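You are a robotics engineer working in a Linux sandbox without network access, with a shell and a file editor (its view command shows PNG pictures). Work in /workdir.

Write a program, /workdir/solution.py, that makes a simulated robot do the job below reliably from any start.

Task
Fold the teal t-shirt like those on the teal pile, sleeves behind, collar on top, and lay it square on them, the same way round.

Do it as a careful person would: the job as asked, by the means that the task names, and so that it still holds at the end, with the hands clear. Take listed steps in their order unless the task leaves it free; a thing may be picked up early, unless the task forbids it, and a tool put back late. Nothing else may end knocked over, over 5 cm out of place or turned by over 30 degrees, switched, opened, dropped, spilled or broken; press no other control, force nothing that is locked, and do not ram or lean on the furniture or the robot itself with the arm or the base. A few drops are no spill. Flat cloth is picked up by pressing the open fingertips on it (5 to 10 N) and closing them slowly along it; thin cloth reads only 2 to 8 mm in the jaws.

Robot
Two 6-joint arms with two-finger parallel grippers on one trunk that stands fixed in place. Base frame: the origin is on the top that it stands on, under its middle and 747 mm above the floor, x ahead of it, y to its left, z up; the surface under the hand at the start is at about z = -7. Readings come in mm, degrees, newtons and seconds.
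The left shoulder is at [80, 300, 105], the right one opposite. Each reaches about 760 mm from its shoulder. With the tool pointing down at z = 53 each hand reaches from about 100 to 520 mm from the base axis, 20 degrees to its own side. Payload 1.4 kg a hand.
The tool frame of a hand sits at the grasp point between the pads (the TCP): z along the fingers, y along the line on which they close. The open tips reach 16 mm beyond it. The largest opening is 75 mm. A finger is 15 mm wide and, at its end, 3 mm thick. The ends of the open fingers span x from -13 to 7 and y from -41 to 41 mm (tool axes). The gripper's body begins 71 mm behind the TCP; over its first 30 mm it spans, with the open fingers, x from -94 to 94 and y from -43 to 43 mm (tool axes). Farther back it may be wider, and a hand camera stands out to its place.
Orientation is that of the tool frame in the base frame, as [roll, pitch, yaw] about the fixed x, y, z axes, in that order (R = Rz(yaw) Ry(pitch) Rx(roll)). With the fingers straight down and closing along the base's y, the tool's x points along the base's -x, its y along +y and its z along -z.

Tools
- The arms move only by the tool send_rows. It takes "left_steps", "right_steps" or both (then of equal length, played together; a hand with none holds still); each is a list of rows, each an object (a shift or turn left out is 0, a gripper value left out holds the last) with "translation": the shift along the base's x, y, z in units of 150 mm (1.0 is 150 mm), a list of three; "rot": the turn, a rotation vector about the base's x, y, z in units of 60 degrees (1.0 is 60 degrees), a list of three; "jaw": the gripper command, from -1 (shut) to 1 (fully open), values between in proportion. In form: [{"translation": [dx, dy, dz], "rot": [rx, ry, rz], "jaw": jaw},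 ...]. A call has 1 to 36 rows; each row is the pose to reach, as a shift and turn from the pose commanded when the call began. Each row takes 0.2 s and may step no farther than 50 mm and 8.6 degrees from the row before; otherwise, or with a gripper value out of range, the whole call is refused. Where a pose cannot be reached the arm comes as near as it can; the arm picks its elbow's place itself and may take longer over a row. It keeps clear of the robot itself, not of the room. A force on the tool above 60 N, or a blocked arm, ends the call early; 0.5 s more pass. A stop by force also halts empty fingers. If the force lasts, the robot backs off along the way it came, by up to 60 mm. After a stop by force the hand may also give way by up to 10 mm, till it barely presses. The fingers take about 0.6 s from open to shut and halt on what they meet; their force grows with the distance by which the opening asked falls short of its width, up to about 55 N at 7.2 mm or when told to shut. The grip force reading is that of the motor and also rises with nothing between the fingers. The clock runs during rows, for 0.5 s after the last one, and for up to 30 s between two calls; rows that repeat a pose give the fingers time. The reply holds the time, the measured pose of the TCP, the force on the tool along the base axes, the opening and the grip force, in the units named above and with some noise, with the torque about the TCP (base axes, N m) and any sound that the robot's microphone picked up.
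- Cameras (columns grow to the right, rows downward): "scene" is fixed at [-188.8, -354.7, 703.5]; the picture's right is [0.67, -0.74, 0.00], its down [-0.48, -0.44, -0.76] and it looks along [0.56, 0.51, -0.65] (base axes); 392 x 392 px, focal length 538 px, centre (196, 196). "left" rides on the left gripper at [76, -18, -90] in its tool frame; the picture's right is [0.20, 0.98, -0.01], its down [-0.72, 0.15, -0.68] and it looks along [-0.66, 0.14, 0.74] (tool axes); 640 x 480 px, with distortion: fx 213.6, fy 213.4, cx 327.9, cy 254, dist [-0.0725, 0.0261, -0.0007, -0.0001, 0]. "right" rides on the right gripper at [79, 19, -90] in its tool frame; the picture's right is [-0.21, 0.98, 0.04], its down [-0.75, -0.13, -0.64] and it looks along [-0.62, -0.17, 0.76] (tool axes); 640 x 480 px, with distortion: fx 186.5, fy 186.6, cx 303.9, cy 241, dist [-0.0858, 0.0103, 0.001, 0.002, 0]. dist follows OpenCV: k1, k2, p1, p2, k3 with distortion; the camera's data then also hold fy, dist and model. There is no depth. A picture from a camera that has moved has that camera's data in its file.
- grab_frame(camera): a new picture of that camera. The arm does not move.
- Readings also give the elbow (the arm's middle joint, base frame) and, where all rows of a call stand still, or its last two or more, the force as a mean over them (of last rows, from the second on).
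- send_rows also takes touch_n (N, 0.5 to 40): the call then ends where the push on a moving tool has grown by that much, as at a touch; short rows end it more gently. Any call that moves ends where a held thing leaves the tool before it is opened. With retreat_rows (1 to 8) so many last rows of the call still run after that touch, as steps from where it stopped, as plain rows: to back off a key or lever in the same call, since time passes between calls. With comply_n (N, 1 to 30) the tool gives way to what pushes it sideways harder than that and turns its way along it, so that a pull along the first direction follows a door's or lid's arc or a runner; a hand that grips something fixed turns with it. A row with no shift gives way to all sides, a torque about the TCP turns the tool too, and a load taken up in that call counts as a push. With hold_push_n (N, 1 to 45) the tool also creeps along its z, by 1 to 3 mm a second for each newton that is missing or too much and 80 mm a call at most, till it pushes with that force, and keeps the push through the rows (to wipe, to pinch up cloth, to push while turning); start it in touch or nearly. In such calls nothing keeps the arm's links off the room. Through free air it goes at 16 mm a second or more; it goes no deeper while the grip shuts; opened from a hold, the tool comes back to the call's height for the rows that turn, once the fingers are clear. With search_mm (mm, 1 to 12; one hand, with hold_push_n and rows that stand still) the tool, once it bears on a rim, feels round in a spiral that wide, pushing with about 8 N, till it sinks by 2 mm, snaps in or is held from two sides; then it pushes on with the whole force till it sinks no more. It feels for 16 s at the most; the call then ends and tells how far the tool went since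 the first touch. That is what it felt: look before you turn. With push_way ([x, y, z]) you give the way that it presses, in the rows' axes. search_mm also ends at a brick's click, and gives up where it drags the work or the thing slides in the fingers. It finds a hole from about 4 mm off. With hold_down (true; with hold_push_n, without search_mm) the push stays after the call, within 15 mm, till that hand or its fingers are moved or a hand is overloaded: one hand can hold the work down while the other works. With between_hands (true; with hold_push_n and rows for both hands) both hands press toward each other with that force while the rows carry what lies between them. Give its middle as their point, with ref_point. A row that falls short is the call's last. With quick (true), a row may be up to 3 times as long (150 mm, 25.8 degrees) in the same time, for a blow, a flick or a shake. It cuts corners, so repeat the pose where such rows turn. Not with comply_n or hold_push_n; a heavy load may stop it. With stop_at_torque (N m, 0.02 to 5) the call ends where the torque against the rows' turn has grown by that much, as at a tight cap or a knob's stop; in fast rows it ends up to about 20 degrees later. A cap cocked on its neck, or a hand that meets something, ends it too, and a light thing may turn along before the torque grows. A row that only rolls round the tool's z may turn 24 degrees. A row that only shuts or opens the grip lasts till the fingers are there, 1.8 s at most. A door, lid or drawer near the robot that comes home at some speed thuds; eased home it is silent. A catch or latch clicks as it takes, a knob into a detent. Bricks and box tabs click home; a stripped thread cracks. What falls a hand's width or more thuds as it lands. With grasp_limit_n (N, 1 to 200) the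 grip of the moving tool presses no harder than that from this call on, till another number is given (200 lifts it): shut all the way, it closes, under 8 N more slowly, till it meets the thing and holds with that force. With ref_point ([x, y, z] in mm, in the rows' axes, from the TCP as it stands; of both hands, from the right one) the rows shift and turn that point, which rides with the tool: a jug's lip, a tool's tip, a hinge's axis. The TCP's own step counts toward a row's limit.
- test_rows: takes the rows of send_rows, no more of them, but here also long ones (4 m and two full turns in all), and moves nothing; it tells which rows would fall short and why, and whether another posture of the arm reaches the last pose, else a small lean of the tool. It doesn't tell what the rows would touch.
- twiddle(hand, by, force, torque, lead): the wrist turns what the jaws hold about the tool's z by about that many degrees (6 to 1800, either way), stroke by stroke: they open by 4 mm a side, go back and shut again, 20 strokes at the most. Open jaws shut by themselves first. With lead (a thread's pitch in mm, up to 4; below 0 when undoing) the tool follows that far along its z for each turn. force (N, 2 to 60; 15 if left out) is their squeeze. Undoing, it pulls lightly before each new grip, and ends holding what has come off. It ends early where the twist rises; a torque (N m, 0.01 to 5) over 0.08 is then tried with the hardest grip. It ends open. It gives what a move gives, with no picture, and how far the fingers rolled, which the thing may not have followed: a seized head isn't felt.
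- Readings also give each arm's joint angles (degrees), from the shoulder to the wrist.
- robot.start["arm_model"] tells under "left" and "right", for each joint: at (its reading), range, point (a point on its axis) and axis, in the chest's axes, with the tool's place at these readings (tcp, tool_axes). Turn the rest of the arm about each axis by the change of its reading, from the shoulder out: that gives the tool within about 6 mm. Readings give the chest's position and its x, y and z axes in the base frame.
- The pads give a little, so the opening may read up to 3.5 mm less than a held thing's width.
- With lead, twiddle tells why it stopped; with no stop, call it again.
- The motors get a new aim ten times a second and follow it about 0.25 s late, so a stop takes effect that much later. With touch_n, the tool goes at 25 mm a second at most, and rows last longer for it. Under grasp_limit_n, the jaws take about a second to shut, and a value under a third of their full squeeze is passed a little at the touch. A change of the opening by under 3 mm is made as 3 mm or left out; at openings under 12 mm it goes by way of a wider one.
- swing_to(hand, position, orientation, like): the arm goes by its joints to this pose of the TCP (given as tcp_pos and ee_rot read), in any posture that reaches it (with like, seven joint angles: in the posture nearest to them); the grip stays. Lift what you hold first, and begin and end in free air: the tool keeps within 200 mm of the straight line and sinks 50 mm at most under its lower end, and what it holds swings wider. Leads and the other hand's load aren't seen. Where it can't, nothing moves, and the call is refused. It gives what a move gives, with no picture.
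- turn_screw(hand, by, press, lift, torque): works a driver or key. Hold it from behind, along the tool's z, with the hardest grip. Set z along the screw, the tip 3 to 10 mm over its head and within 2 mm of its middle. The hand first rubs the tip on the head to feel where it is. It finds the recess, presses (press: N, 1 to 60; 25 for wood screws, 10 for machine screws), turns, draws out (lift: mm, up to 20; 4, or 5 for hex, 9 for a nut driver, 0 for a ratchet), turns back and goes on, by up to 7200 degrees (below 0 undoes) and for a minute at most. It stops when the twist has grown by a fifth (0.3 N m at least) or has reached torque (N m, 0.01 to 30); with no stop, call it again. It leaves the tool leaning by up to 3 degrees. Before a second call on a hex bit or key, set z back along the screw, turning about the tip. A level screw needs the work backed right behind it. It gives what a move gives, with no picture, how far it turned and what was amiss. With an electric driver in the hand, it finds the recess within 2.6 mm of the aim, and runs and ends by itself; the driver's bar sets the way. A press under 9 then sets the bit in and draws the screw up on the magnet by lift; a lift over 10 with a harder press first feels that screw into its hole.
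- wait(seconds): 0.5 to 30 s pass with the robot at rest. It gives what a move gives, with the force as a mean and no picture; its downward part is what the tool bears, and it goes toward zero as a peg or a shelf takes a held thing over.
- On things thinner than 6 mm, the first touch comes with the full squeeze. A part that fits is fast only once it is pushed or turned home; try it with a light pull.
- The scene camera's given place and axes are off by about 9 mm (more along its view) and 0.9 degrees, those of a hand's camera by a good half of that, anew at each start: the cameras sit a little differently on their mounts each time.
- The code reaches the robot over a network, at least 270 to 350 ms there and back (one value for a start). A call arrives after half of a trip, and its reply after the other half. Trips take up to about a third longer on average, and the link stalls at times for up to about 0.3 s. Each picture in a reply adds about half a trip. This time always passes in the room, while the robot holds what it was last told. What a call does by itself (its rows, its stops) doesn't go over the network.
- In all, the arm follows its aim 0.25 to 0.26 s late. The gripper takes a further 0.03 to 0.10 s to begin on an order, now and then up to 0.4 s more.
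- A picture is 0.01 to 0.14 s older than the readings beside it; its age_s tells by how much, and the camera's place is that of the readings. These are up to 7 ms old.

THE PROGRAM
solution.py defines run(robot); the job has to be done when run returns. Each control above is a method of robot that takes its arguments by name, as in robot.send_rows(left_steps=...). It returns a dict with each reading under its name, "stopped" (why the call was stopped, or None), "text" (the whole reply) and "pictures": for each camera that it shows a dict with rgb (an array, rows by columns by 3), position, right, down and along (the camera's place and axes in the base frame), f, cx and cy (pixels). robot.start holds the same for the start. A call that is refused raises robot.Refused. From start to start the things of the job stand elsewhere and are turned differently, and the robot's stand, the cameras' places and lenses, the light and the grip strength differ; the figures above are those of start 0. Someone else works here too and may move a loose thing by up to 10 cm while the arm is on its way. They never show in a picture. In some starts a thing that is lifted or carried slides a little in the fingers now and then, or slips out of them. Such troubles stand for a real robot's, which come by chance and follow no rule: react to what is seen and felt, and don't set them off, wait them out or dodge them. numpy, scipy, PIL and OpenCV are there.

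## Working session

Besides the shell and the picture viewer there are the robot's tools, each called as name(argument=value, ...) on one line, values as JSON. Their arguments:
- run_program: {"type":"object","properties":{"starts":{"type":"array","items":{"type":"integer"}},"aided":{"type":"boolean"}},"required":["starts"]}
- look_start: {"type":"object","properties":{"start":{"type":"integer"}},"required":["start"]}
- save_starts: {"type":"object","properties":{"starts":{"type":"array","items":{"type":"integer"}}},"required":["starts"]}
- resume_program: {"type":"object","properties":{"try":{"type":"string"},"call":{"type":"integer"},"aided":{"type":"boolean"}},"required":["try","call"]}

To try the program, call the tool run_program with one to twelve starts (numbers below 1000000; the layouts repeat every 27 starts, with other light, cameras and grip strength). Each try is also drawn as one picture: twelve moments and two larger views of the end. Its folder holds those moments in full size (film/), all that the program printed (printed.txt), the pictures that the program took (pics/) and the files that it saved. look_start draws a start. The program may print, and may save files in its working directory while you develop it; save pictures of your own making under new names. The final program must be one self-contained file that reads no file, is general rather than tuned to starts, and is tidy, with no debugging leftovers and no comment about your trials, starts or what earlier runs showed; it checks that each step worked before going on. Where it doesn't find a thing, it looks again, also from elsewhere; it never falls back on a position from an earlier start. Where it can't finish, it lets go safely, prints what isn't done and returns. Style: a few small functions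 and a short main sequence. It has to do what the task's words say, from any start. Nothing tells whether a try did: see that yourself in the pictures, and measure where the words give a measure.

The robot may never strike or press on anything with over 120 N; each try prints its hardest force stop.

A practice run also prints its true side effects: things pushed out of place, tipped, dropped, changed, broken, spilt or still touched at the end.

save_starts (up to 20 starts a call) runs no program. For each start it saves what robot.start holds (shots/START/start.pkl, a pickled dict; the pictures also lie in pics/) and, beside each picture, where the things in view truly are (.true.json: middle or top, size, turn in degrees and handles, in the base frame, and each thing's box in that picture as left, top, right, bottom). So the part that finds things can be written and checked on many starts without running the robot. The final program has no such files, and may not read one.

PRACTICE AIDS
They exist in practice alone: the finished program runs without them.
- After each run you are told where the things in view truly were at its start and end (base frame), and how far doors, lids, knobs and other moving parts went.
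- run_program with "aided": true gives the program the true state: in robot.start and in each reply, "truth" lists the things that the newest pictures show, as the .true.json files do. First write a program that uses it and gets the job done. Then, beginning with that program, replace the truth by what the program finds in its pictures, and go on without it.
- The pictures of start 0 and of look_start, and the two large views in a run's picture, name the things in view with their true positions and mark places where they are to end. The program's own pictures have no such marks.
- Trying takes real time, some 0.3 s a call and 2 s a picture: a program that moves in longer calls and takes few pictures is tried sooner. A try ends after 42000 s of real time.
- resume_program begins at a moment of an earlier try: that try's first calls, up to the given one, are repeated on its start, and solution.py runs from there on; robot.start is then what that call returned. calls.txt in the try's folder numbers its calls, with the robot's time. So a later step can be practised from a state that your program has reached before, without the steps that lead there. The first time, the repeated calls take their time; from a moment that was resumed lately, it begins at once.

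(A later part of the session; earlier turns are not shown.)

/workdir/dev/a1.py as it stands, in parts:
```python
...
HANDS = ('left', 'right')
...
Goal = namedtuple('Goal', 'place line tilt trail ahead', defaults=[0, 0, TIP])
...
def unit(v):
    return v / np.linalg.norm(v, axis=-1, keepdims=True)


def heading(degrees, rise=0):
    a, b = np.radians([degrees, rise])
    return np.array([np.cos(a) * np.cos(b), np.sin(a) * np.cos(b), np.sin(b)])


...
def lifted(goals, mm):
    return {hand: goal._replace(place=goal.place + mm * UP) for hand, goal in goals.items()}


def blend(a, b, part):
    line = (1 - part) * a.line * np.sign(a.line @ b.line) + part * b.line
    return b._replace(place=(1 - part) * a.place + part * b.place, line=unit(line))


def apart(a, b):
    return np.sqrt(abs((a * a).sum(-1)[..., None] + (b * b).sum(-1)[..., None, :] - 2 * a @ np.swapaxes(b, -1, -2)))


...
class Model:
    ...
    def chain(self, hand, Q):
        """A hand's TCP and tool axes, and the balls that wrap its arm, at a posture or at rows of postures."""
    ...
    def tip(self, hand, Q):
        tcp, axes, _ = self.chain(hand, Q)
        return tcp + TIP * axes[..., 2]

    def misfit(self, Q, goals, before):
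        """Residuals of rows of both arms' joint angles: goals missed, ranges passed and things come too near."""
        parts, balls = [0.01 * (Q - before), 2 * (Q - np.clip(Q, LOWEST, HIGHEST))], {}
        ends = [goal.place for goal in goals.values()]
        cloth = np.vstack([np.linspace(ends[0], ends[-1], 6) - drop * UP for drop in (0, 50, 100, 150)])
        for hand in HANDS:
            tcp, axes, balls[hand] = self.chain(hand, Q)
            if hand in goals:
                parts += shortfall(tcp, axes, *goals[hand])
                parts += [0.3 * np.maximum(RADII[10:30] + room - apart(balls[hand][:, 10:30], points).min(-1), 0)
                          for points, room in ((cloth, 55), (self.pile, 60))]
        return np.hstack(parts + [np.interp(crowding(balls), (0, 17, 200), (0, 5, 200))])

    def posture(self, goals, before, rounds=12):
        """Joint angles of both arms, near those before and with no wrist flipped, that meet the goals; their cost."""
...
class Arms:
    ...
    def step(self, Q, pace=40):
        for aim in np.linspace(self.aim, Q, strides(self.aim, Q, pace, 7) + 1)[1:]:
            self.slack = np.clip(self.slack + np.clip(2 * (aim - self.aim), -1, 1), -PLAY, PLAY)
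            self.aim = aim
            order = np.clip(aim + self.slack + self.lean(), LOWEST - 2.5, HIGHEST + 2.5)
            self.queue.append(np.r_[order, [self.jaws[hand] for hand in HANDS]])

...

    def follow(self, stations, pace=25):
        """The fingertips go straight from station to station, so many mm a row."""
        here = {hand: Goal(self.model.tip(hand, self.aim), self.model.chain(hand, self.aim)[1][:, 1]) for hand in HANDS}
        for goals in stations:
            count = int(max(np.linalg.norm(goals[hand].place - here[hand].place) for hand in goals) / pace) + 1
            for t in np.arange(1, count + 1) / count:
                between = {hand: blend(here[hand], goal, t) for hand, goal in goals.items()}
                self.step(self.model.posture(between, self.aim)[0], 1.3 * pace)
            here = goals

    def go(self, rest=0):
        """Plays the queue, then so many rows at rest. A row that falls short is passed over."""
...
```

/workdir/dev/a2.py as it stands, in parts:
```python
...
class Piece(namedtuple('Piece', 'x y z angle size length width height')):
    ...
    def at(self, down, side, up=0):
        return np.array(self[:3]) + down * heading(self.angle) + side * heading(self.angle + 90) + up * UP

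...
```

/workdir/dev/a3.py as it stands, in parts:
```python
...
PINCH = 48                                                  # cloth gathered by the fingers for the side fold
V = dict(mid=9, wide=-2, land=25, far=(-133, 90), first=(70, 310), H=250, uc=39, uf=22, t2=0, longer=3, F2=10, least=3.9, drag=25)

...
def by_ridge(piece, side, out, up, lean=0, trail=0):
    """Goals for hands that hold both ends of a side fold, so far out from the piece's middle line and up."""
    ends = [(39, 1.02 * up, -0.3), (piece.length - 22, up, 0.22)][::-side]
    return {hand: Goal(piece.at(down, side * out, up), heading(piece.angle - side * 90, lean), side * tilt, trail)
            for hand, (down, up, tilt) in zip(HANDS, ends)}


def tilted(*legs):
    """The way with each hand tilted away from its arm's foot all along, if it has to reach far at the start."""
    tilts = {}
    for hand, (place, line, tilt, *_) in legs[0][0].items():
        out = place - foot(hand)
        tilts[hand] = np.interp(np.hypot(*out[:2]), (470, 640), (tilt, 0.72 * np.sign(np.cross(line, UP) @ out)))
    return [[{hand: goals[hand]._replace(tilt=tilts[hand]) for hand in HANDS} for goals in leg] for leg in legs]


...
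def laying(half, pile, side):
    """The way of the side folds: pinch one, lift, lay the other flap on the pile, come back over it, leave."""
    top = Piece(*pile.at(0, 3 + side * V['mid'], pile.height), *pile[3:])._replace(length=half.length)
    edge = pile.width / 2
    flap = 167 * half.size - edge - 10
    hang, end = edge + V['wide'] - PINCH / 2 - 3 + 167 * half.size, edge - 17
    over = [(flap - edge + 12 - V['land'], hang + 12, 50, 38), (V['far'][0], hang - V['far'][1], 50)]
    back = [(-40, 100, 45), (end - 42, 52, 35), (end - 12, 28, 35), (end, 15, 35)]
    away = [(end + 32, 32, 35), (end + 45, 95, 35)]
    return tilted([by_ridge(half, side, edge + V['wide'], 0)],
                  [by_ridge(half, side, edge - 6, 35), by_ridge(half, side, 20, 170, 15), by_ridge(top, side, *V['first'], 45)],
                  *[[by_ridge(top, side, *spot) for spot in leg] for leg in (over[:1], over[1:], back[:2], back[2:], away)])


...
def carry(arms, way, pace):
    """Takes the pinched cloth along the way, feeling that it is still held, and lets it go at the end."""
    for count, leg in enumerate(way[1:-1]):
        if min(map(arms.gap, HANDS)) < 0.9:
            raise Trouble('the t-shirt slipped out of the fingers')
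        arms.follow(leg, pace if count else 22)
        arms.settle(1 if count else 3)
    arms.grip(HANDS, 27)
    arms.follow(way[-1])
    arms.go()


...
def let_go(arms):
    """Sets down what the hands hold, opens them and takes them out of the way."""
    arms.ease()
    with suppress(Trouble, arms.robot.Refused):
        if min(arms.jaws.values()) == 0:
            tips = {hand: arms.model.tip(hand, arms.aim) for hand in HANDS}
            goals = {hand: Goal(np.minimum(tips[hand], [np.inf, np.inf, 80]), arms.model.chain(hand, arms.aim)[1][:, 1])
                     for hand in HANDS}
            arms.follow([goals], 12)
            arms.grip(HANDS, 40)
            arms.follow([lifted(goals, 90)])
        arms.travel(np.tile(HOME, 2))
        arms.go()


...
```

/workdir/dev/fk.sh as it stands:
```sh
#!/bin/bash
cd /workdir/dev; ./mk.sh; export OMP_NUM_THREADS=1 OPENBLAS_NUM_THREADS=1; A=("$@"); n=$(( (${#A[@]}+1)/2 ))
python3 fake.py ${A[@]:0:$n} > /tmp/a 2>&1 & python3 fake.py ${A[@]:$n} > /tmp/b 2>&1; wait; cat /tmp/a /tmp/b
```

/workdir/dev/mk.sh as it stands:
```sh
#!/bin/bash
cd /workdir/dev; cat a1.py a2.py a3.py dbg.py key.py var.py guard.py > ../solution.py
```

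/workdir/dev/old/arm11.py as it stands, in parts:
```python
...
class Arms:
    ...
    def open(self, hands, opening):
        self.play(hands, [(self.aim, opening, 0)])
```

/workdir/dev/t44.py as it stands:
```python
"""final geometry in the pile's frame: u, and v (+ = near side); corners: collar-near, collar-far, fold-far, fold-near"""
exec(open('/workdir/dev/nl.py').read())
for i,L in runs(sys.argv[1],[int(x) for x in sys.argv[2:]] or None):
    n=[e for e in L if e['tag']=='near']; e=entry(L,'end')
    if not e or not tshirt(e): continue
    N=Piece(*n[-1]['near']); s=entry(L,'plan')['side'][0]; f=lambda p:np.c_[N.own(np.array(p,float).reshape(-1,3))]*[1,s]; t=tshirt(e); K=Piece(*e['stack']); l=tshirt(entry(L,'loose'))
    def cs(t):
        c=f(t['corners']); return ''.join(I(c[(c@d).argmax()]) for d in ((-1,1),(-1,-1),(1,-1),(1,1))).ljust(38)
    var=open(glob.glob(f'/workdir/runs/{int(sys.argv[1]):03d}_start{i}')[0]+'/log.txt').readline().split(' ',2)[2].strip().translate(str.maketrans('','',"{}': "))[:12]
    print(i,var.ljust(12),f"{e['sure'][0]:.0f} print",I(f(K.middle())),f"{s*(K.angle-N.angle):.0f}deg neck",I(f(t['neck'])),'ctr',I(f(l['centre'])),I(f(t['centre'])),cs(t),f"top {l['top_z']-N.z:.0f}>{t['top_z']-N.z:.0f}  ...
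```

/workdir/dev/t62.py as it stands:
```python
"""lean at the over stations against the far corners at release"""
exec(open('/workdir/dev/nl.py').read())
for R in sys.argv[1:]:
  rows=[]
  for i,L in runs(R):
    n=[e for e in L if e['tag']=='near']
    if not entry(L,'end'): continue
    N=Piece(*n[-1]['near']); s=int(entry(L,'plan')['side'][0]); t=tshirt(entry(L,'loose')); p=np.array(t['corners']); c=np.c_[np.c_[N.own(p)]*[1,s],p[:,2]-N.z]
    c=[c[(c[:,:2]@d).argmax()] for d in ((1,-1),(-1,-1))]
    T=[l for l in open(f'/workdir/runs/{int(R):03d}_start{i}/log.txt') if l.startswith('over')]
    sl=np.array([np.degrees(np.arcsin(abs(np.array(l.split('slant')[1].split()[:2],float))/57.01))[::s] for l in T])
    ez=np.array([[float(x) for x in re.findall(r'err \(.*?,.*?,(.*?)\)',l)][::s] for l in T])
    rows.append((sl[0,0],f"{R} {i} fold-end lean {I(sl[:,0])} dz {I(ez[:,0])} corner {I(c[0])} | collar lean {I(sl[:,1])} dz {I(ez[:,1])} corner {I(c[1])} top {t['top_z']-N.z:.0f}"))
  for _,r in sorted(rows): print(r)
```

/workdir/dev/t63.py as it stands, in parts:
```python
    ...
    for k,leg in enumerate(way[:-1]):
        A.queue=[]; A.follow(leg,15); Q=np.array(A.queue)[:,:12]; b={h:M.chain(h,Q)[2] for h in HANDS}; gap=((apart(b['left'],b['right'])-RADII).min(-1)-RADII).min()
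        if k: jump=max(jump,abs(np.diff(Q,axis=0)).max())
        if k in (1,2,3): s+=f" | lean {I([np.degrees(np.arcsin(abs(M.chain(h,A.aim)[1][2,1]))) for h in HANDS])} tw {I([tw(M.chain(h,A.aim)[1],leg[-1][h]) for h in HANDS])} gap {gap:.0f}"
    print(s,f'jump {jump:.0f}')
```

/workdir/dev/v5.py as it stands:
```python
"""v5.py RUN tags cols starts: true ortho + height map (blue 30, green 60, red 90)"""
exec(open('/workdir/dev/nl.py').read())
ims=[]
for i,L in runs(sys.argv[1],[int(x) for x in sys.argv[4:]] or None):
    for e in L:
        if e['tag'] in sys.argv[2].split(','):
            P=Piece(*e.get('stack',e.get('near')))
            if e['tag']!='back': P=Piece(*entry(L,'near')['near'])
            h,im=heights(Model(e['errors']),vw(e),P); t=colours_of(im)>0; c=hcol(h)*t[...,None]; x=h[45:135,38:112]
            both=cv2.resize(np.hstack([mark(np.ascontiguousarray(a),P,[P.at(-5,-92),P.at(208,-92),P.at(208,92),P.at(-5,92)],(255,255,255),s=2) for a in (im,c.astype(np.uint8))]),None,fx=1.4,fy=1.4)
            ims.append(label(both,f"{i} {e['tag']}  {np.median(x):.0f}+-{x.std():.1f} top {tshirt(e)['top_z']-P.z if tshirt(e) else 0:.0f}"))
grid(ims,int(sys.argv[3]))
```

```bash
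cd /workdir/dev; export OMP_NUM_THREADS=1; python3 - <<'E'
s=open('a1.py').read()
old=s[s.index("    def follow("):s.index("    def go(")]
s=s.replace(old,'''    def follow(self, stations, pace=25, here=None):
        """The fingertips go straight from station to station, so many mm a row."""
        here = here or {hand: self.model.goal(hand, self.aim) for hand in HANDS}
        for goals in stations:
            count = int(max(np.linalg.norm(goals[hand].place - here[hand].place) for hand in goals) / pace) + 1
            for part in np.arange(1, count + 1) / count:
                between = {hand: blend(here[hand], goal, part) for hand, goal in goals.items()}
                self.step(self.model.posture(between, self.aim)[0], 1.3 * pace)
            here = goals

''')
s=s.replace("""    def misfit(""","""    def goal(self, hand, Q):
        return Goal(self.tip(hand, Q), self.chain(hand, Q)[1][:, 1])

    def misfit(""")
old=s[s.index("def blend"):s.index("def apart")]
s=s.replace(old,'''def blend(a, b, part):
    a = a._replace(line=a.line * np.sign(a.line @ b.line), tilt=b.tilt)
    place, line, tilt, trail, _ = (start + part * (end - start) for start, end in zip(a, b))
    return Goal(place, unit(line), tilt, trail)


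''')
open('a1.py','w').write(s)
s=open('a3.py').read()
s=s.replace("arms.follow(leg, pace if count else 22)","arms.follow(leg, pace if count else 22, way[count][-1])")
old=s[s.index("            tips = {hand: arms.model.tip"):s.index("            arms.follow([goals], 12)")]
s=s.replace(old,"""            goals = {hand: arms.model.goal(hand, arms.aim) for hand in HANDS}
            goals = lifted(goals, min(80 - goals['left'].place[2], 0))
""")
open('a3.py','w').write(s)
s=open('t63.py').read()
s=s.replace("A.follow(leg,15)","A.follow(leg,15,way[k-1][-1] if k else None)").replace("if k in (1,2,3): s+=","if k>3: s+=f' gap {gap:.0f}'\n        if k in (1,2,3): s+=")
open('t63.py','w').write(s)
E
python3 t63.py 24 "dict(land=8,far=(-165,90))" | cut -c1-190; python3 t63.py 25 "dict(land=8,far=(-125,90))" | cut -c1-190;  (timeout 400 ./fk.sh 5 11 16 26 2>&1 | cut -c1-200 | tail)
```

```text
dict(land=8,far=(-165,90))
1085 cost 107 | lean (71,46) tw (-0,7,0,-0) gap 28 | lean (58,40) tw (0,0,0,-0) gap 35 | lean (71,52) tw (0,1,1,-1) gap 38 gap 28 gap 35 jump 12
1091 cost 297 | lean (75,76) tw (1,3,1,-11) gap 22 | lean (86,63) tw (1,1,1,-5) gap 29 | lean (83,50) tw (1,2,0,-3) gap 27 gap 27 gap 25 jump 13
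1092 cost 314 | lean (88,74) tw (1,2,0,-16) gap 22 | lean (89,61) tw (1,2,1,-7) gap 28 | lean (89,44) tw (1,2,0,-3) gap 26 gap 25 gap 23 jump 14
1094 cost 93 | lean (80,68) tw (-0,-1,0,-15) gap 25 | lean (49,67) tw (-0,0,-0,-0) gap 30 | lean (39,61) tw (-0,0,-0,-0) gap 36 gap 27 gap 35 jump 12
1095 cost 262 | lean (78,61) tw (1,1,0,-3) gap 20 | lean (80,47) tw (0,0,0,-1) gap 25 | lean (86,40) tw (1,1,0,-2) gap 25 gap 24 gap 25 jump 13
1096 cost 218 | lean (60,59) tw (0,-0,0,-5) gap 54 | lean (49,45) tw (0,-0,-0,-15) gap 73 | lean (50,50) tw (0,-0,0,0) gap 51 gap 47 gap 48 jump 8
1097 cost 74 | lean (54,77) tw (-0,-0,-0,-4) gap 27 | lean (47,65) tw (0,0,-0,-0) gap 34 | lean (39,61) tw (-0,0,-0,-0) gap 34 gap 27 gap 35 jump 10
1098 cost 80 | lean (71,73) tw (-1,4,-0,-4) gap 27 | lean (41,58) tw (-0,0,-0,-0) gap 29 | lean (39,61) tw (-0,0,-0,-0) gap 30 gap 25 gap 35 jump 19
1100 cost 66 | lean (90,65) tw (0,2,0,-2) gap 26 | lean (78,54) tw (0,1,0,-1) gap 29 | lean (82,53) tw (0,2,0,-1) gap 28 gap 16 gap 30 jump 11
1101 cost 130 | lean (46,76) tw (-0,-0,-0,-2) gap 30 | lean (42,59) tw (-0,0,-0,-0) gap 34 | lean (39,61) tw (-0,0,-0,-0) gap 36 gap 26 gap 36 jump 7
1102 cost 87 | lean (46,69) tw (-0,1,-0,-0) gap 27 | lean (39,56) tw (-0,0,-0,-0) gap 32 | lean (39,61) tw (-0,0,-0,-0) gap 31 gap 24 gap 30 jump 7
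1104 cost 94 | lean (46,75) tw (-0,-0,-0,-1) gap 29 | lean (41,59) tw (-0,0,-0,-0) gap 34 | lean (39,61) tw (-0,0,-0,-0) gap 36 gap 26 gap 34 jump 6
dict(land=8,far=(-125,90))
1620 cost 77 | lean (51,67) tw (-1,-1,-0,-8) gap 25 | lean (41,58) tw (-0,0,-0,-0) gap 29 | lean (39,60) tw (-0,0,-0,-0) gap 30 gap 24 gap 35 jump 6
1622 cost 79 | lean (51,70) tw (-1,-1,-0,-6) gap 25 | lean (41,58) tw (-0,0,-0,-0) gap 30 | lean (39,60) tw (-0,0,-0,-0) gap 30 gap 24 gap 35 jump 9
1623 cost 90 | lean (85,72) tw (-0,4,0,-4) gap 27 | lean (79,55) tw (0,1,0,-1) gap 29 | lean (72,40) tw (0,1,0,-1) gap 28 gap 22 gap 35 jump 11
1624 cost 62 | lean (87,67) tw (0,3,0,-3) gap 26 | lean (76,52) tw (0,1,0,-1) gap 31 | lean (72,39) tw (0,1,0,-1) gap 28 gap 24 gap 32 jump 9
1626 cost 118 | lean (45,72) tw (-0,-0,-0,-1) gap 26 | lean (41,59) tw (-0,0,-0,-0) gap 33 | lean (39,61) tw (-0,0,-0,-0) gap 29 gap 26 gap 30 jump 8
1627 cost 84 | lean (89,73) tw (0,3,0,-3) gap 25 | lean (83,60) tw (0,1,0,-2) gap 29 | lean (79,49) tw (0,1,0,-1) gap 28 gap 17 gap 29 jump 11
1628 cost 82 | lean (90,72) tw (0,3,0,-3) gap 24 | lean (82,59) tw (0,1,0,-1) gap 29 | lean (78,48) tw (0,1,0,-1) gap 28 gap 21 gap 30 jump 12
1629 cost 64 | lean (87,70) tw (0,3,0,-4) gap 27 | lean (79,55) tw (0,1,0,-1) gap 31 | lean (73,42) tw (0,1,0,-1) gap 28 gap 18 gap 34 jump 9
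1630 cost 63 | lean (87,62) tw (0,2,0,-3) gap 27 | lean (74,49) tw (0,1,0,-1) gap 32 | lean (71,39) tw (0,1,0,-1) gap 32 gap 25 gap 29 jump 10
1633 cost 117 | lean (74,74) tw (-0,0,-0,-13) gap 28 | lean (48,69) tw (0,0,-0,-1) gap 32 | lean (38,60) tw (-0,0,-0,-0) gap 33 gap 28 gap 35 jump 7
1639 cost 56 | lean (39,55) tw (-0,1,-0,-1) gap 30 | lean (41,57) tw (-0,0,-0,-0) gap 33 | lean (42,59) tw (-0,1,-0,-1) gap 33 gap 30 gap 37 jump 11
5 sim 268 cpu 17 (598,207,-51) (370,180,-51) (390,-105,-42) -1 (0,42,143) (7,30,1,4,8,34) 106s:PILE-11l4
11 sim 258 cpu 49 (426,245,8) (420,180,80) (375,-135,42) 1 (0,36,28) (25,7,1,2,9,8) 139s:PILE-5l4 140s:22floor0.4 140s:PILE-30l4 145s:PILE-23l4
16 sim 199 cpu 12 (258,46,56) (258,46,56) (450,-240,56) 1 (29,22,50) (10,57,36,1,1,49) 57s:35floor0.5 102s:52floor0.4
26 sim 265 cpu 13 (411,438,64) (420,180,80) (345,-135,28) 1 (0,46,2) (10,7,1,2,9,8) 140s:PILE-13l4 145s:PILE-8l4
```

```bash
cd /workdir/dev; export OMP_NUM_THREADS=1; cp a3.py /tmp/a3_keep.py; python3 - <<'E'
s=open('a3.py').read()
old=s[s.index("    ends = [(39"):s.index("def tilted")]
s=s.replace(old,'''    stagger = V['st'] * (up > 150 and not trail)
    ends = [(39, 1.02 * up, lean + stagger, -0.3), (piece.length - 22, up, lean - stagger, 0.22)][::-side]
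    return {hand: Goal(piece.at(down, side * out, up), heading(piece.angle - side * 90, lean), side * tilt, trail)
            for hand, (down, up, lean, tilt) in zip(HANDS, ends)}


''').replace("V = dict(","V = dict(st=15, l0=15, ").replace("20, 170, 15)","20, 170, V['l0'])")
open('a3.py','w').write(s)
E
sed -i 's/ tw {I(\[tw(M.chain(h,A.aim)\[1\],leg\[-1\]\[h\]) for h in HANDS\])}/ tw {abs(np.array([tw(M.chain(h,A.aim)[1],leg[-1][h]) for h in HANDS])).max():.0f}/' t63.py
python3 t63.py 24 "dict(land=8,far=(-165,90),l0=25)" & python3 t63.py 25 "dict(land=8,far=(-125,90),l0=25)" > /tmp/o; wait; cat /tmp/o
```

```text
dict(land=8,far=(-165,90),l0=25)
1085 cost 105 | lean (71,38) tw 7 gap 28 | lean (57,40) tw 0 gap 31 | lean (71,52) tw 1 gap 32 gap 28 gap 35 jump 12
1091 cost 295 | lean (44,76) tw 11 gap 19 | lean (31,70) tw 1 gap 23 | lean (25,79) tw 2 gap 33 gap 14 gap 24 jump 12
1092 cost 296 | lean (48,74) tw 16 gap 22 | lean (32,71) tw 1 gap 26 | lean (24,77) tw 2 gap 33 gap 14 gap 23 jump 8
1094 cost 94 | lean (60,65) tw 17 gap 25 | lean (48,67) tw 0 gap 30 | lean (39,61) tw 0 gap 36 gap 27 gap 35 jump 7
1095 cost 257 | lean (39,88) tw 3 gap 18 | lean (31,69) tw 0 gap 33 | lean (26,78) tw 1 gap 37 gap 10 gap 25 jump 13
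1096 cost 231 | lean (60,36) tw 34 gap 46 | lean (48,45) tw 15 gap 78 | lean (50,50) tw 0 gap 51 gap 47 gap 48 jump 10
1097 cost 73 | lean (52,77) tw 4 gap 27 | lean (45,65) tw 0 gap 34 | lean (39,61) tw 0 gap 31 gap 27 gap 35 jump 10
1098 cost 79 | lean (49,73) tw 4 gap 30 | lean (41,58) tw 0 gap 34 | lean (39,61) tw 0 gap 30 gap 25 gap 35 jump 7
1100 cost 64 | lean (40,68) tw 0 gap 24 | lean (39,57) tw 0 gap 32 | lean (40,61) tw 0 gap 31 gap 25 gap 30 jump 7
1101 cost 128 | lean (45,76) tw 2 gap 27 | lean (42,59) tw 0 gap 34 | lean (39,61) tw 0 gap 35 gap 26 gap 36 jump 7
1102 cost 86 | lean (46,70) tw 0 gap 27 | lean (39,57) tw 0 gap 32 | lean (39,61) tw 0 gap 31 gap 24 gap 30 jump 6
1104 cost 92 | lean (45,76) tw 0 gap 28 | lean (41,58) tw 0 gap 34 | lean (39,61) tw 0 gap 36 gap 26 gap 34 jump 6
dict(land=8,far=(-125,90),l0=25)
1620 cost 77 | lean (50,67) tw 8 gap 24 | lean (41,58) tw 0 gap 29 | lean (39,60) tw 0 gap 30 gap 24 gap 35 jump 7
1622 cost 78 | lean (49,70) tw 6 gap 26 | lean (41,58) tw 0 gap 29 | lean (39,60) tw 0 gap 30 gap 24 gap 35 jump 6
1623 cost 89 | lean (49,75) tw 2 gap 29 | lean (39,57) tw 0 gap 32 | lean (39,60) tw 0 gap 30 gap 25 gap 35 jump 7
1624 cost 60 | lean (49,73) tw 0 gap 27 | lean (39,57) tw 0 gap 32 | lean (39,60) tw 0 gap 30 gap 24 gap 32 jump 8
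1626 cost 115 | lean (41,73) tw 0 gap 28 | lean (40,59) tw 0 gap 29 | lean (39,61) tw 0 gap 29 gap 26 gap 30 jump 7
1627 cost 81 | lean (43,76) tw 0 gap 28 | lean (43,61) tw 0 gap 37 | lean (39,60) tw 0 gap 30 gap 26 gap 30 jump 11
1628 cost 80 | lean (43,76) tw 0 gap 28 | lean (42,61) tw 0 gap 34 | lean (39,60) tw 0 gap 29 gap 26 gap 31 jump 11
1629 cost 63 | lean (47,70) tw 4 gap 24 | lean (40,58) tw 0 gap 28 | lean (39,60) tw 0 gap 30 gap 25 gap 35 jump 7
1630 cost 62 | lean (50,74) tw 0 gap 27 | lean (40,57) tw 0 gap 34 | lean (39,61) tw 0 gap 31 gap 24 gap 29 jump 8
1633 cost 118 | lean (73,74) tw 13 gap 27 | lean (47,69) tw 1 gap 31 | lean (38,60) tw 0 gap 33 gap 28 gap 35 jump 8
1639 cost 57 | lean (59,39) tw 0 gap 16 | lean (52,43) tw 0 gap 29 | lean (55,47) tw 0 gap 30 gap 38 gap 37 jump 8
```

```bash
cd /workdir/dev; export OMP_NUM_THREADS=1; sed -i "s/stagger = V\['st'\] \* (up > 150 and not trail)/stagger = V['st'] * (up > 150 and not trail and side > 0)/" a3.py
python3 t63.py 24 "dict(land=8,far=(-165,90),l0=15,st=8)" & python3 t63.py 25 "dict(land=8,far=(-125,90),l0=15,st=8)" > /tmp/o; wait; cat /tmp/o; grep -h "^plan" ../runs/024_start109[125]/log.txt ../runs/024_start1101/log.txt | cut -c1-170;  grep -h "^shut" ../runs/024_start109[125]/log.txt ../runs/024_start1101/log.txt | sed 's/err.*gap//'
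```

```text
dict(land=8,far=(-165,90),l0=15,st=8)
1085 cost 107 | lean (71,46) tw 7 gap 28 | lean (58,40) tw 0 gap 35 | lean (71,52) tw 1 gap 38 gap 28 gap 35 jump 12
1091 cost 296 | lean (75,76) tw 11 gap 20 | lean (86,63) tw 5 gap 28 | lean (83,50) tw 3 gap 27 gap 27 gap 25 jump 14
1092 cost 296 | lean (89,74) tw 16 gap 20 | lean (89,61) tw 7 gap 28 | lean (89,44) tw 3 gap 26 gap 25 gap 23 jump 14
1094 cost 93 | lean (72,67) tw 16 gap 25 | lean (49,67) tw 0 gap 29 | lean (39,61) tw 0 gap 36 gap 27 gap 35 jump 22
1095 cost 259 | lean (78,61) tw 3 gap 19 | lean (80,47) tw 1 gap 24 | lean (86,40) tw 2 gap 25 gap 24 gap 25 jump 13
1096 cost 225 | lean (60,59) tw 5 gap 51 | lean (48,45) tw 15 gap 74 | lean (50,50) tw 0 gap 51 gap 47 gap 48 jump 8
1097 cost 73 | lean (53,77) tw 4 gap 25 | lean (47,65) tw 0 gap 34 | lean (39,61) tw 0 gap 34 gap 27 gap 35 jump 11
1098 cost 79 | lean (49,73) tw 4 gap 30 | lean (41,58) tw 0 gap 35 | lean (39,61) tw 0 gap 30 gap 25 gap 35 jump 7
1100 cost 65 | lean (40,67) tw 0 gap 25 | lean (40,57) tw 0 gap 30 | lean (40,61) tw 0 gap 31 gap 25 gap 30 jump 6
1101 cost 128 | lean (45,76) tw 2 gap 27 | lean (42,59) tw 0 gap 35 | lean (39,61) tw 0 gap 36 gap 26 gap 36 jump 8
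1102 cost 86 | lean (46,69) tw 0 gap 27 | lean (39,57) tw 0 gap 32 | lean (39,61) tw 0 gap 31 gap 24 gap 30 jump 7
1104 cost 92 | lean (45,76) tw 1 gap 28 | lean (41,58) tw 0 gap 35 | lean (39,61) tw 0 gap 36 gap 26 gap 34 jump 7
dict(land=8,far=(-125,90),l0=15,st=8)
1620 cost 76 | lean (51,67) tw 8 gap 24 | lean (41,58) tw 0 gap 29 | lean (39,60) tw 0 gap 30 gap 24 gap 35 jump 7
1622 cost 78 | lean (50,70) tw 6 gap 25 | lean (41,58) tw 0 gap 30 | lean (39,60) tw 0 gap 30 gap 24 gap 35 jump 6
1623 cost 89 | lean (49,75) tw 2 gap 29 | lean (40,58) tw 0 gap 31 | lean (39,60) tw 0 gap 30 gap 25 gap 35 jump 7
1624 cost 60 | lean (49,72) tw 0 gap 27 | lean (39,57) tw 0 gap 32 | lean (39,60) tw 0 gap 30 gap 24 gap 32 jump 7
1626 cost 116 | lean (41,72) tw 1 gap 27 | lean (41,59) tw 0 gap 29 | lean (39,61) tw 0 gap 29 gap 26 gap 30 jump 7
1627 cost 82 | lean (88,73) tw 3 gap 24 | lean (82,60) tw 2 gap 28 | lean (79,49) tw 1 gap 28 gap 17 gap 29 jump 11
1628 cost 80 | lean (87,73) tw 3 gap 24 | lean (81,59) tw 2 gap 28 | lean (78,48) tw 1 gap 28 gap 21 gap 30 jump 12
1629 cost 63 | lean (48,70) tw 4 gap 24 | lean (40,58) tw 0 gap 28 | lean (39,60) tw 0 gap 30 gap 25 gap 35 jump 7
1630 cost 62 | lean (50,73) tw 0 gap 27 | lean (40,57) tw 0 gap 33 | lean (39,61) tw 0 gap 31 gap 24 gap 29 jump 8
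1633 cost 117 | lean (73,74) tw 13 gap 27 | lean (47,70) tw 0 gap 31 | lean (38,60) tw 0 gap 33 gap 28 gap 35 jump 8
1639 cost 56 | lean (39,55) tw 1 gap 30 | lean (41,57) tw 0 gap 33 | lean (42,59) tw 1 gap 33 gap 30 gap 37 jump 11
plan 306 shirt (119,-130,0,3,1,439,600,2) pile (317,229,0,10,1,212,184,36) near (402,76,0,80,1,212,184,36) half (279,-201,0,28,1,217,600,10) side (1) sure (98)
plan 255 shirt (134,-77,-1,3,1,431,600,2) pile (289,305,-1,14,1,212,184,38) near (352,76,-1,80,1,212,184,38) half (279,-201,-1,28,1,217,600,10) side (1) sure (97)
plan 263 shirt (91,-39,-8,6,1,440,600,2) pile (296,364,-8,17,1,212,184,34) near (377,36,-8,80,1,212,184,34) half (234,-231,-8,28,1,217,600,10) side (1) sure (98)
plan 287 shirt (73,-71,-3,10,1,439,600,2) pile (278,363,-3,21,1,212,184,34) near (377,76,-3,80,1,212,184,34) half (279,-208,-3,42,1,217,600,10) side (1) sure (98)
shut 463 95.8 | l (326,22,3)  4.0 | slant 0.2 -0.0 roll (-34,80)
shut 1301 212.7 | l (414,-32,3)  6.1 | slant 0.2 -0.3 roll (-104,13)
shut 388 95.4 | l (339,74,2)  3.2 | slant -0.4 -0.5 roll (-43,90)
shut 1216 210.7 | l (408,-33,2)  5.1 | slant 0.2 -0.4 roll (-107,13)
shut 420 93.7 | l (289,125,-5)  3.4 | slant -0.0 0.2 roll (-41,97)
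shut 1358 178.2 | l (369,-60,-4)  4.2 | slant 0.9 -1.1 roll (71,16)
shut 462 93.6 | l (259,106,0)  3.8 | slant -0.2 -0.1 roll (-34,92)
shut 1372 178.4 | l (362,-0,2)  6.1 | slant -0.5 -0.2 roll (78,8)
```

```bash
cd /workdir/dev; export OMP_NUM_THREADS=1; sed -i "s/st=15, l0=15, /st=10, l0=15, /" a3.py; python3 t63.py 24 "dict(land=8,far=(-165,90))" | head -6; (timeout 400 ./fk.sh 12 25 2>&1 | cut -c1-200 | tail); cat var.py
```

```text
dict(land=8,far=(-165,90))
1085 cost 107 | lean (71,46) tw 7 gap 28 | lean (58,40) tw 0 gap 35 | lean (71,52) tw 1 gap 38 gap 28 gap 35 jump 12
1091 cost 295 | lean (76,76) tw 11 gap 20 | lean (86,63) tw 5 gap 28 | lean (83,50) tw 3 gap 27 gap 27 gap 25 jump 13
1092 cost 296 | lean (89,74) tw 16 gap 20 | lean (89,61) tw 7 gap 27 | lean (89,44) tw 3 gap 26 gap 25 gap 23 jump 14
1094 cost 93 | lean (71,67) tw 16 gap 25 | lean (49,67) tw 0 gap 28 | lean (39,61) tw 0 gap 36 gap 27 gap 35 jump 23
1095 cost 258 | lean (78,61) tw 3 gap 20 | lean (80,47) tw 1 gap 24 | lean (86,40) tw 2 gap 25 gap 24 gap 25 jump 13
12 sim 261 cpu 50 (405,336,13) (370,180,80) (390,-135,42) 1 (0,35,51) (15,13,1,2,9,8) 140s:PILE-6l4 142s:PILE-12l4 147s:PILE-9l4
25 sim 262 cpu 10 (374,375,15) (420,180,80) (345,-135,28) 1 (0,46,2) (10,6,1,2,9,8) 141s:PILE-13l4 146s:PILE-8l4
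VARIANTS={1: {'land': 8, 'far': (-125, 90)}, 11: {'land': 8, 'far': (-125, 90)}, 25: {'land': 8, 'far': (-125, 90)}, 14: {'land': 8, 'far': (-125, 90)}, 23: {'land': 2, 'far': (-165, 90)}, 12: {'land': 2, 'far': (-165, 90)}, 5: {'land': 2, 'far': (-165, 90)}, 17: {'land': 2, 'far': (-165, 90)}, 26: {'land': 15, 'far': (-130, 90), 'mid': 11}, 16: {'land': 15, 'far': (-130, 90), 'mid': 11}, 15: {'land': 15, 'far': (-130, 90), 'mid': 11}, 18: {'land': 15, 'far': (-130, 90), 'mid': 11}}
```

run_program(starts=[1621,1625,1631,1632,1634,1635,1636,1637,1638,1643,1645,1646], aided=true)

```text
start 1621: the program ran to its end; ended at 306 s after 123 calls; force stops 0; side effects: none; picture: runs/027_start1621/film.png
truly, at the start (base frame, mm): teal t-shirt middle [304.0, -23.0, 1.0], its own corners (two of the hem, then the upper outer ends) [[544.0, -177.0, 1.0], [527.0, 156.0, 1.0], [177.0, 223.0, 1.0], [203.0, -280.0, 1.0]], the middle of its top edge [102.0, -33.0, 1.0], 100% lying open; folded teal t-shirt middle [391.0, 409.0, 29.0]; folded teal t-shirt middle [396.0, 403.0, 9.0]
truly, at the end (base frame, mm): teal t-shirt middle [388.0, 389.0, 38.0], its own corners (two of the hem, then the upper outer ends) [[323.0, 408.0, 29.0], [277.0, 415.0, 35.0], [356.0, 339.0, 37.0], [382.0, 406.0, 29.0]], the middle of its top edge [271.0, 400.0, 40.0], 28% lying open; folded teal t-shirt middle [369.0, 400.0, 20.0]; folded teal t-shirt middle [376.0, 396.0, 6.0]

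start 1625: the program ran to its end; ended at 309 s after 124 calls; force stops 0; side effects: none; picture: runs/027_start1625/film.png
truly, at the start (base frame, mm): teal t-shirt middle [296.0, 12.0, 1.0], its own corners (two of the hem, then the upper outer ends) [[388.0, -260.0, 0.0], [364.0, 16.0, 14.0], [365.0, 281.0, -1.0], [59.0, -120.0, 0.0]], the middle of its top edge [142.0, 134.0, 0.0], 96% lying open; folded teal t-shirt middle [593.0, 213.0, 28.0]; folded teal t-shirt middle [593.0, 205.0, 8.0]
truly, at the end (base frame, mm): teal t-shirt middle [591.0, 213.0, 38.0], its own corners (two of the hem, then the upper outer ends) [[498.0, 249.0, 38.0], [526.0, 279.0, 29.0], [560.0, 211.0, 26.0], [598.0, 262.0, 35.0]], the middle of its top edge [502.0, 273.0, 37.0], 27% lying open; folded teal t-shirt middle [589.0, 213.0, 19.0]; folded teal t-shirt middle [593.0, 205.0, 5.0]

start 1631: the program ran to its end; ended at 323 s after 135 calls; force stops 0; side effects: none; picture: runs/027_start1631/film.png
truly, at the start (base frame, mm): teal t-shirt middle [323.0, -125.0, 1.0], its own corners (two of the hem, then the upper outer ends) [[561.0, -282.0, 0.0], [548.0, 51.0, 1.0], [200.0, 123.0, 1.0], [218.0, -381.0, 1.0]], the middle of its top edge [121.0, -132.0, 0.0], 100% lying open; folded teal t-shirt middle [418.0, 244.0, 28.0]; folded teal t-shirt middle [425.0, 239.0, 8.0]
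truly, at the end (base frame, mm): teal t-shirt middle [434.0, 238.0, 39.0], its own corners (two of the hem, then the upper outer ends) [[354.0, 223.0, 29.0], [329.0, 244.0, 29.0], [442.0, 198.0, 46.0], [402.0, 240.0, 28.0]], the middle of its top edge [332.0, 208.0, 38.0], 26% lying open; folded teal t-shirt middle [421.0, 239.0, 20.0]; folded teal t-shirt middle [430.0, 237.0, 5.0]

start 1632: the program ran to its end; ended at 365 s after 146 calls; force stops 0; side effects: none; picture: runs/027_start1632/film.png
truly, at the start (base frame, mm): teal t-shirt middle [345.0, -71.0, -2.0], its own corners (two of the hem, then the upper outer ends) [[583.0, -222.0, -4.0], [567.0, 111.0, -3.0], [193.0, 133.0, -4.0], [239.0, -321.0, -3.0]], the middle of its top edge [149.0, -70.0, -4.0], 99% lying open; folded teal t-shirt middle [397.0, 334.0, 25.0]; folded teal t-shirt middle [404.0, 330.0, 5.0]
truly, at the end (base frame, mm): teal t-shirt middle [413.0, 343.0, 34.0], its own corners (two of the hem, then the upper outer ends) [[347.0, 302.0, 29.0], [313.0, 319.0, 32.0], [403.0, 287.0, 36.0], [382.0, 352.0, 26.0]], the middle of its top edge [305.0, 308.0, 37.0], 28% lying open; folded teal t-shirt middle [399.0, 345.0, 17.0]; folded teal t-shirt middle [406.0, 344.0, 2.0]

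start 1634: the program ran to its end; ended at 326 s after 136 calls; force stops 0; side effects: none; picture: runs/027_start1634/film.png
truly, at the start (base frame, mm): teal t-shirt middle [357.0, 45.0, -5.0], its own corners (two of the hem, then the upper outer ends) [[615.0, -77.0, -6.0], [555.0, 251.0, -5.0], [199.0, 272.0, -5.0], [291.0, -224.0, -5.0]], the middle of its top edge [158.0, 8.0, -6.0], 100% lying open; folded teal t-shirt middle [386.0, 462.0, 23.0]; folded teal t-shirt middle [394.0, 459.0, 3.0]
truly, at the end (base frame, mm): teal t-shirt middle [404.0, 470.0, 34.0], its own corners (two of the hem, then the upper outer ends) [[316.0, 433.0, 25.0], [347.0, 488.0, 35.0], [409.0, 416.0, 36.0], [368.0, 468.0, 22.0]], the middle of its top edge [314.0, 422.0, 36.0], 27% lying open; folded teal t-shirt middle [402.0, 473.0, 14.0]; folded teal t-shirt middle [410.0, 475.0, 0.0]

start 1635: the program ran to its end; ended at 312 s after 124 calls; force stops 0; side effects: none; picture: runs/027_start1635/film.png
truly, at the start (base frame, mm): teal t-shirt middle [299.0, -16.0, -5.0], its own corners (two of the hem, then the upper outer ends) [[546.0, -158.0, -5.0], [512.0, 173.0, -5.0], [159.0, 223.0, -4.0], [211.0, -279.0, -4.0]], the middle of its top edge [97.0, -37.0, -5.0], 100% lying open; folded teal t-shirt middle [392.0, 394.0, 23.0]; folded teal t-shirt middle [400.0, 391.0, 3.0]
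truly, at the end (base frame, mm): teal t-shirt middle [393.0, 398.0, 37.0], its own corners (two of the hem, then the upper outer ends) [[317.0, 421.0, 23.0], [312.0, 353.0, 32.0], [396.0, 382.0, 50.0], [357.0, 386.0, 23.0]], the middle of its top edge [287.0, 349.0, 32.0], 27% lying open; folded teal t-shirt middle [375.0, 391.0, 15.0]; folded teal t-shirt middle [384.0, 390.0, 0.0]

start 1636: the program ran to its end; ended at 245 s after 104 calls; force stops 0; side effects: none; picture: runs/027_start1636/film.png
truly, at the start (base frame, mm): teal t-shirt middle [482.0, -331.0, -4.0], its own corners (two of the hem, then the upper outer ends) [[746.0, -223.0, -5.0], [464.0, -47.0, -4.0], [208.0, -294.0, -3.0], [635.0, -562.0, -4.0]], the middle of its top edge [375.0, -503.0, -5.0], 100% lying open; folded teal t-shirt middle [253.0, 39.0, 23.0]; folded teal t-shirt middle [261.0, 41.0, 3.0]
truly, at the end (base frame, mm): teal t-shirt middle [262.0, 47.0, 32.0], its own corners (two of the hem, then the upper outer ends) [[212.0, -29.0, 27.0], [197.0, -29.0, 27.0], [292.0, -1.0, 32.0], [251.0, 54.0, 23.0]], the middle of its top edge [198.0, -40.0, 34.0], 28% lying open; folded teal t-shirt middle [252.0, 39.0, 15.0]; folded teal t-shirt middle [261.0, 41.0, 0.0]

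start 1637: the program ran to its end; ended at 380 s after 165 calls; force stops 0; side effects: none; picture: runs/027_start1637/film.png
truly, at the start (base frame, mm): teal t-shirt middle [301.0, -37.0, 0.0], its own corners (two of the hem, then the upper outer ends) [[526.0, -213.0, -1.0], [540.0, 120.0, 0.0], [197.0, 219.0, 0.0], [177.0, -285.0, 0.0]], the middle of its top edge [99.0, -29.0, -1.0], 100% lying open; folded teal t-shirt middle [463.0, 273.0, 27.0]; folded teal t-shirt middle [469.0, 267.0, 7.0]
truly, at the end (base frame, mm): teal t-shirt middle [473.0, 246.0, 37.0], its own corners (two of the hem, then the upper outer ends) [[391.0, 231.0, 29.0], [366.0, 252.0, 31.0], [460.0, 189.0, 37.0], [440.0, 263.0, 28.0]], the middle of its top edge [358.0, 245.0, 36.0], 28% lying open; folded teal t-shirt middle [465.0, 251.0, 19.0]; folded teal t-shirt middle [473.0, 250.0, 4.0]

start 1638: the program ran to its end; ended at 343 s after 136 calls; force stops 0; side effects: none; picture: runs/027_start1638/film.png
truly, at the start (base frame, mm): teal t-shirt middle [360.0, 69.0, -1.0], its own corners (two of the hem, then the upper outer ends) [[601.0, -85.0, -3.0], [578.0, 247.0, -2.0], [226.0, 306.0, -3.0], [294.0, -104.0, 13.0]], the middle of its top edge [157.0, 51.0, -3.0], 99% lying open; folded teal t-shirt middle [466.0, 358.0, 26.0]; folded teal t-shirt middle [472.0, 353.0, 6.0]
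truly, at the end (base frame, mm): teal t-shirt middle [494.0, 344.0, 34.0], its own corners (two of the hem, then the upper outer ends) [[417.0, 338.0, 26.0], [394.0, 357.0, 27.0], [476.0, 290.0, 34.0], [471.0, 353.0, 25.0]], the middle of its top edge [384.0, 322.0, 31.0], 29% lying open; folded teal t-shirt middle [477.0, 349.0, 17.0]; folded teal t-shirt middle [487.0, 349.0, 3.0]

start 1643: the program ran to its end; ended at 358 s after 148 calls; force stops 0; side effects: none; picture: runs/027_start1643/film.png
truly, at the start (base frame, mm): teal t-shirt middle [324.0, -53.0, -4.0], its own corners (two of the hem, then the upper outer ends) [[555.0, -221.0, -4.0], [556.0, 112.0, -4.0], [210.0, 199.0, -3.0], [209.0, -305.0, -4.0]], the middle of its top edge [121.0, -52.0, -4.0], 100% lying open; folded teal t-shirt middle [454.0, 400.0, 24.0]; folded teal t-shirt middle [459.0, 393.0, 4.0]
truly, at the end (base frame, mm): teal t-shirt middle [474.0, 390.0, 31.0], its own corners (two of the hem, then the upper outer ends) [[376.0, 380.0, 26.0], [373.0, 421.0, 29.0], [455.0, 344.0, 32.0], [436.0, 425.0, 23.0]], the middle of its top edge [364.0, 409.0, 34.0], 28% lying open; folded teal t-shirt middle [478.0, 409.0, 1.0]

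start 1645: the program ran to its end; ended at 322 s after 136 calls; force stops 0; side effects: none; picture: runs/027_start1645/film.png
truly, at the start (base frame, mm): teal t-shirt middle [303.0, 36.0, -3.0], its own corners (two of the hem, then the upper outer ends) [[555.0, -98.0, -4.0], [453.0, 133.0, 5.0], [160.0, 274.0, -4.0], [222.0, -226.0, -4.0]], the middle of its top edge [103.0, 13.0, -4.0], 100% lying open; folded teal t-shirt middle [366.0, 373.0, 24.0]; folded teal t-shirt middle [374.0, 369.0, 4.0]
truly, at the end (base frame, mm): teal t-shirt middle [365.0, 348.0, 36.0], its own corners (two of the hem, then the upper outer ends) [[269.0, 341.0, 30.0], [300.0, 382.0, 28.0], [369.0, 301.0, 41.0], [314.0, 343.0, 27.0]], the middle of its top edge [266.0, 319.0, 37.0], 26% lying open; folded teal t-shirt middle [361.0, 355.0, 16.0]; folded teal t-shirt middle [370.0, 354.0, 1.0]

start 1646: the program ran to its end; ended at 317 s after 125 calls; force stops 0; side effects: none; picture: runs/027_start1646/film.png
truly, at the start (base frame, mm): teal t-shirt middle [284.0, -21.0, -1.0], its own corners (two of the hem, then the upper outer ends) [[516.0, -187.0, -2.0], [516.0, 146.0, -1.0], [170.0, 231.0, -1.0], [170.0, -274.0, -1.0]], the middle of its top edge [82.0, -21.0, -2.0], 100% lying open; folded teal t-shirt middle [408.0, 431.0, 26.0]; folded teal t-shirt middle [416.0, 434.0, 6.0]
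truly, at the end (base frame, mm): teal t-shirt middle [418.0, 419.0, 36.0], its own corners (two of the hem, then the upper outer ends) [[377.0, 343.0, 32.0], [338.0, 329.0, 30.0], [460.0, 376.0, 35.0], [396.0, 437.0, 26.0]], the middle of its top edge [365.0, 325.0, 38.0], 27% lying open; folded teal t-shirt middle [411.0, 419.0, 18.0]; folded teal t-shirt middle [418.0, 423.0, 4.0]
```

```bash
cd /workdir/dev; export OMP_NUM_THREADS=1; python3 t44.py 27 | cut -c1-165; python3 t62.py 27 | cut -c4-; python3 t60.py 27 | cut -c1-55; grep -c STOP ../runs/027*/log.txt | grep -v ":0"; python3 v5.py 27 end 3
```

```text
1621 land8,far(-1 98 print (115,1) 3deg neck (7,-2) ctr (122,2) (123,-3) (6,81)(21,-92)(227,-95)(212,85)        top 75>54 z 37 open 0.29 pile (103,5) hems (55,10)(9,
1625 land2,far(-1 96 print (100,5) -3deg neck (-7,15) ctr (98,6) (97,4) (6,103)(-16,-76)(194,-86)(191,94)      top 77>55 z 39 open 0.28 pile (99,2) hems (9,40)(8,-5)
1631 land8,far(-1 96 print (113,4) 0deg neck (2,2) ctr (107,2) (108,-3) (-8,88)(11,-77)(201,-81)(202,80)       top 86>64 z 38 open 0.26 pile (96,2) hems (27,10)(5,37
1632 land2,far(-1 96 print (114,5) 3deg neck (1,-3) ctr (113,-5) (115,-10) (10,82)(23,-97)(213,-103)(207,85)      top 70>51 z 34 open 0.29 pile (101,-3) hems (38,-24
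1634 land8,far(-1 95 print (104,3) -5deg neck (-2,6) ctr (102,6) (102,-1) (14,93)(-12,-78)(199,-72)(202,78)      top 77>58 z 38 open 0.27 pile (101,1) hems (6,14)(63
1635 land15,far(- 89 print (109,7) -0deg neck (5,0) ctr (121,8) (123,2) (9,80)(-6,-53)(220,-61)(203,91)        top 95>72 z 44 open 0.26 pile (102,3) hems (63,54)(32,
1636 land15,far(- 97 print (113,6) 1deg neck (4,6) ctr (112,3) (112,-2) (-11,76)(-2,-77)(201,-99)(204,90)      top 73>53 z 36 open 0.28 pile (100,3) hems (21,-0)(13,
1637 land2,far(-1 98 print (104,10) -2deg neck (-5,12) ctr (110,0) (110,-3) (9,95)(9,-98)(212,-81)(211,88)         top 74>55 z 36 open 0.29 pile (103,2) hems (27,-9)
1638 land15,far(- 98 print (115,4) 5deg neck (6,6) ctr (117,6) (118,1) (-2,92)(39,-101)(212,-96)(210,92)      top 74>53 z 37 open 0.3 pile (102,7) hems (43,7)(25,36)
1643 land2,far(-1 98 print (108,-4) -1deg neck (-2,-2) ctr (109,-6) (110,-12) (-2,82)(4,-93)(199,-104)(210,83)       top 74>52 z 35 open 0.29 pile (102,8) hems (14,-
1645 land8,far(-1 90 print (105,-4) 0deg neck (5,-12) ctr (104,-5) (106,-11) (16,77)(-10,-84)(202,-66)(199,70)      top 80>60 z 37 open 0.26 pile (104,-4) hems (12,7
1646 land15,far(- 96 print (104,3) -0deg neck (-5,13) ctr (101,6) (102,2) (-11,91)(-4,-80)(179,-93)(198,87)      top 81>61 z 37 open 0.27 pile (98,8) hems (16,8)(-13
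1635 fold-end lean (39,39) dz (-3,2) corner (223,-44,66) | collar lean (58,61) dz (-6,-0) corner (-9,-38,58) top 95
1638 fold-end lean (39,39) dz (-5,4) corner (211,-90,61) | collar lean (59,61) dz (3,-2) corner (37,-95,41) top 74
1634 fold-end lean (39,39) dz (-2,3) corner (199,-65,55) | collar lean (57,61) dz (-9,17) corner (-11,-75,32) top 77
1643 fold-end lean (39,39) dz (-1,2) corner (198,-94,59) | collar lean (58,62) dz (4,-0) corner (4,-88,33) top 74
1625 fold-end lean (40,54) dz (1,1) corner (196,-79,51) | collar lean (59,72) dz (2,-9) corner (-14,-75,48) top 77
1645 fold-end lean (41,39) dz (-1,5) corner (202,-60,67) | collar lean (59,61) dz (6,-4) corner (-15,-72,32) top 80
1621 fold-end lean (42,39) dz (-1,3) corner (227,-82,66) | collar lean (60,61) dz (-2,4) corner (20,-83,53) top 75
1631 fold-end lean (42,39) dz (-3,2) corner (201,-72,39) | collar lean (61,61) dz (10,-10) corner (6,-71,55) top 86
1632 fold-end lean (45,40) dz (-1,5) corner (212,-94,62) | collar lean (63,61) dz (12,-5) corner (21,-85,49) top 70
1636 fold-end lean (48,50) dz (-1,-0) corner (202,-92,52) | collar lean (46,51) dz (1,-1) corner (-0,-75,36) top 73
1637 fold-end lean (48,40) dz (-0,6) corner (212,-74,58) | collar lean (73,62) dz (-4,4) corner (14,-98,41) top 74
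1646 fold-end lean (85,83) dz (-3,3) corner (192,-70,65) | collar lean (60,51) dz (2,18) corner (-5,-77,41) top 81
1621 stack (-12,232,-104,92) (244,196) fill 0.81 0deg p
1625 stack (-20,224,-112,100) (244,212) fill 0.86 0deg 
1631 stack (-10,218,-98,96) (228,194) fill 0.85 0deg pi
1632 stack (-12,222,-108,100) (234,208) fill 0.89 0deg 
1634 stack (-20,216,-106,104) (236,210) fill 0.85 -1deg
1635 stack (-10,234,-96,96) (244,192) fill 0.84 2deg pi
1636 stack (-14,224,-112,102) (238,214) fill 0.86 -3deg
1637 stack (-20,218,-102,100) (238,202) fill 0.90 0deg 
1638 stack (-12,232,-110,100) (244,210) fill 0.87 2deg 
1643 stack (-16,220,-110,96) (236,206) fill 0.88 0deg p
1645 stack (-18,216,-106,96) (234,202) fill 0.83 0deg p
1646 stack (-16,214,-102,98) (230,200) fill 0.85 0deg p
```

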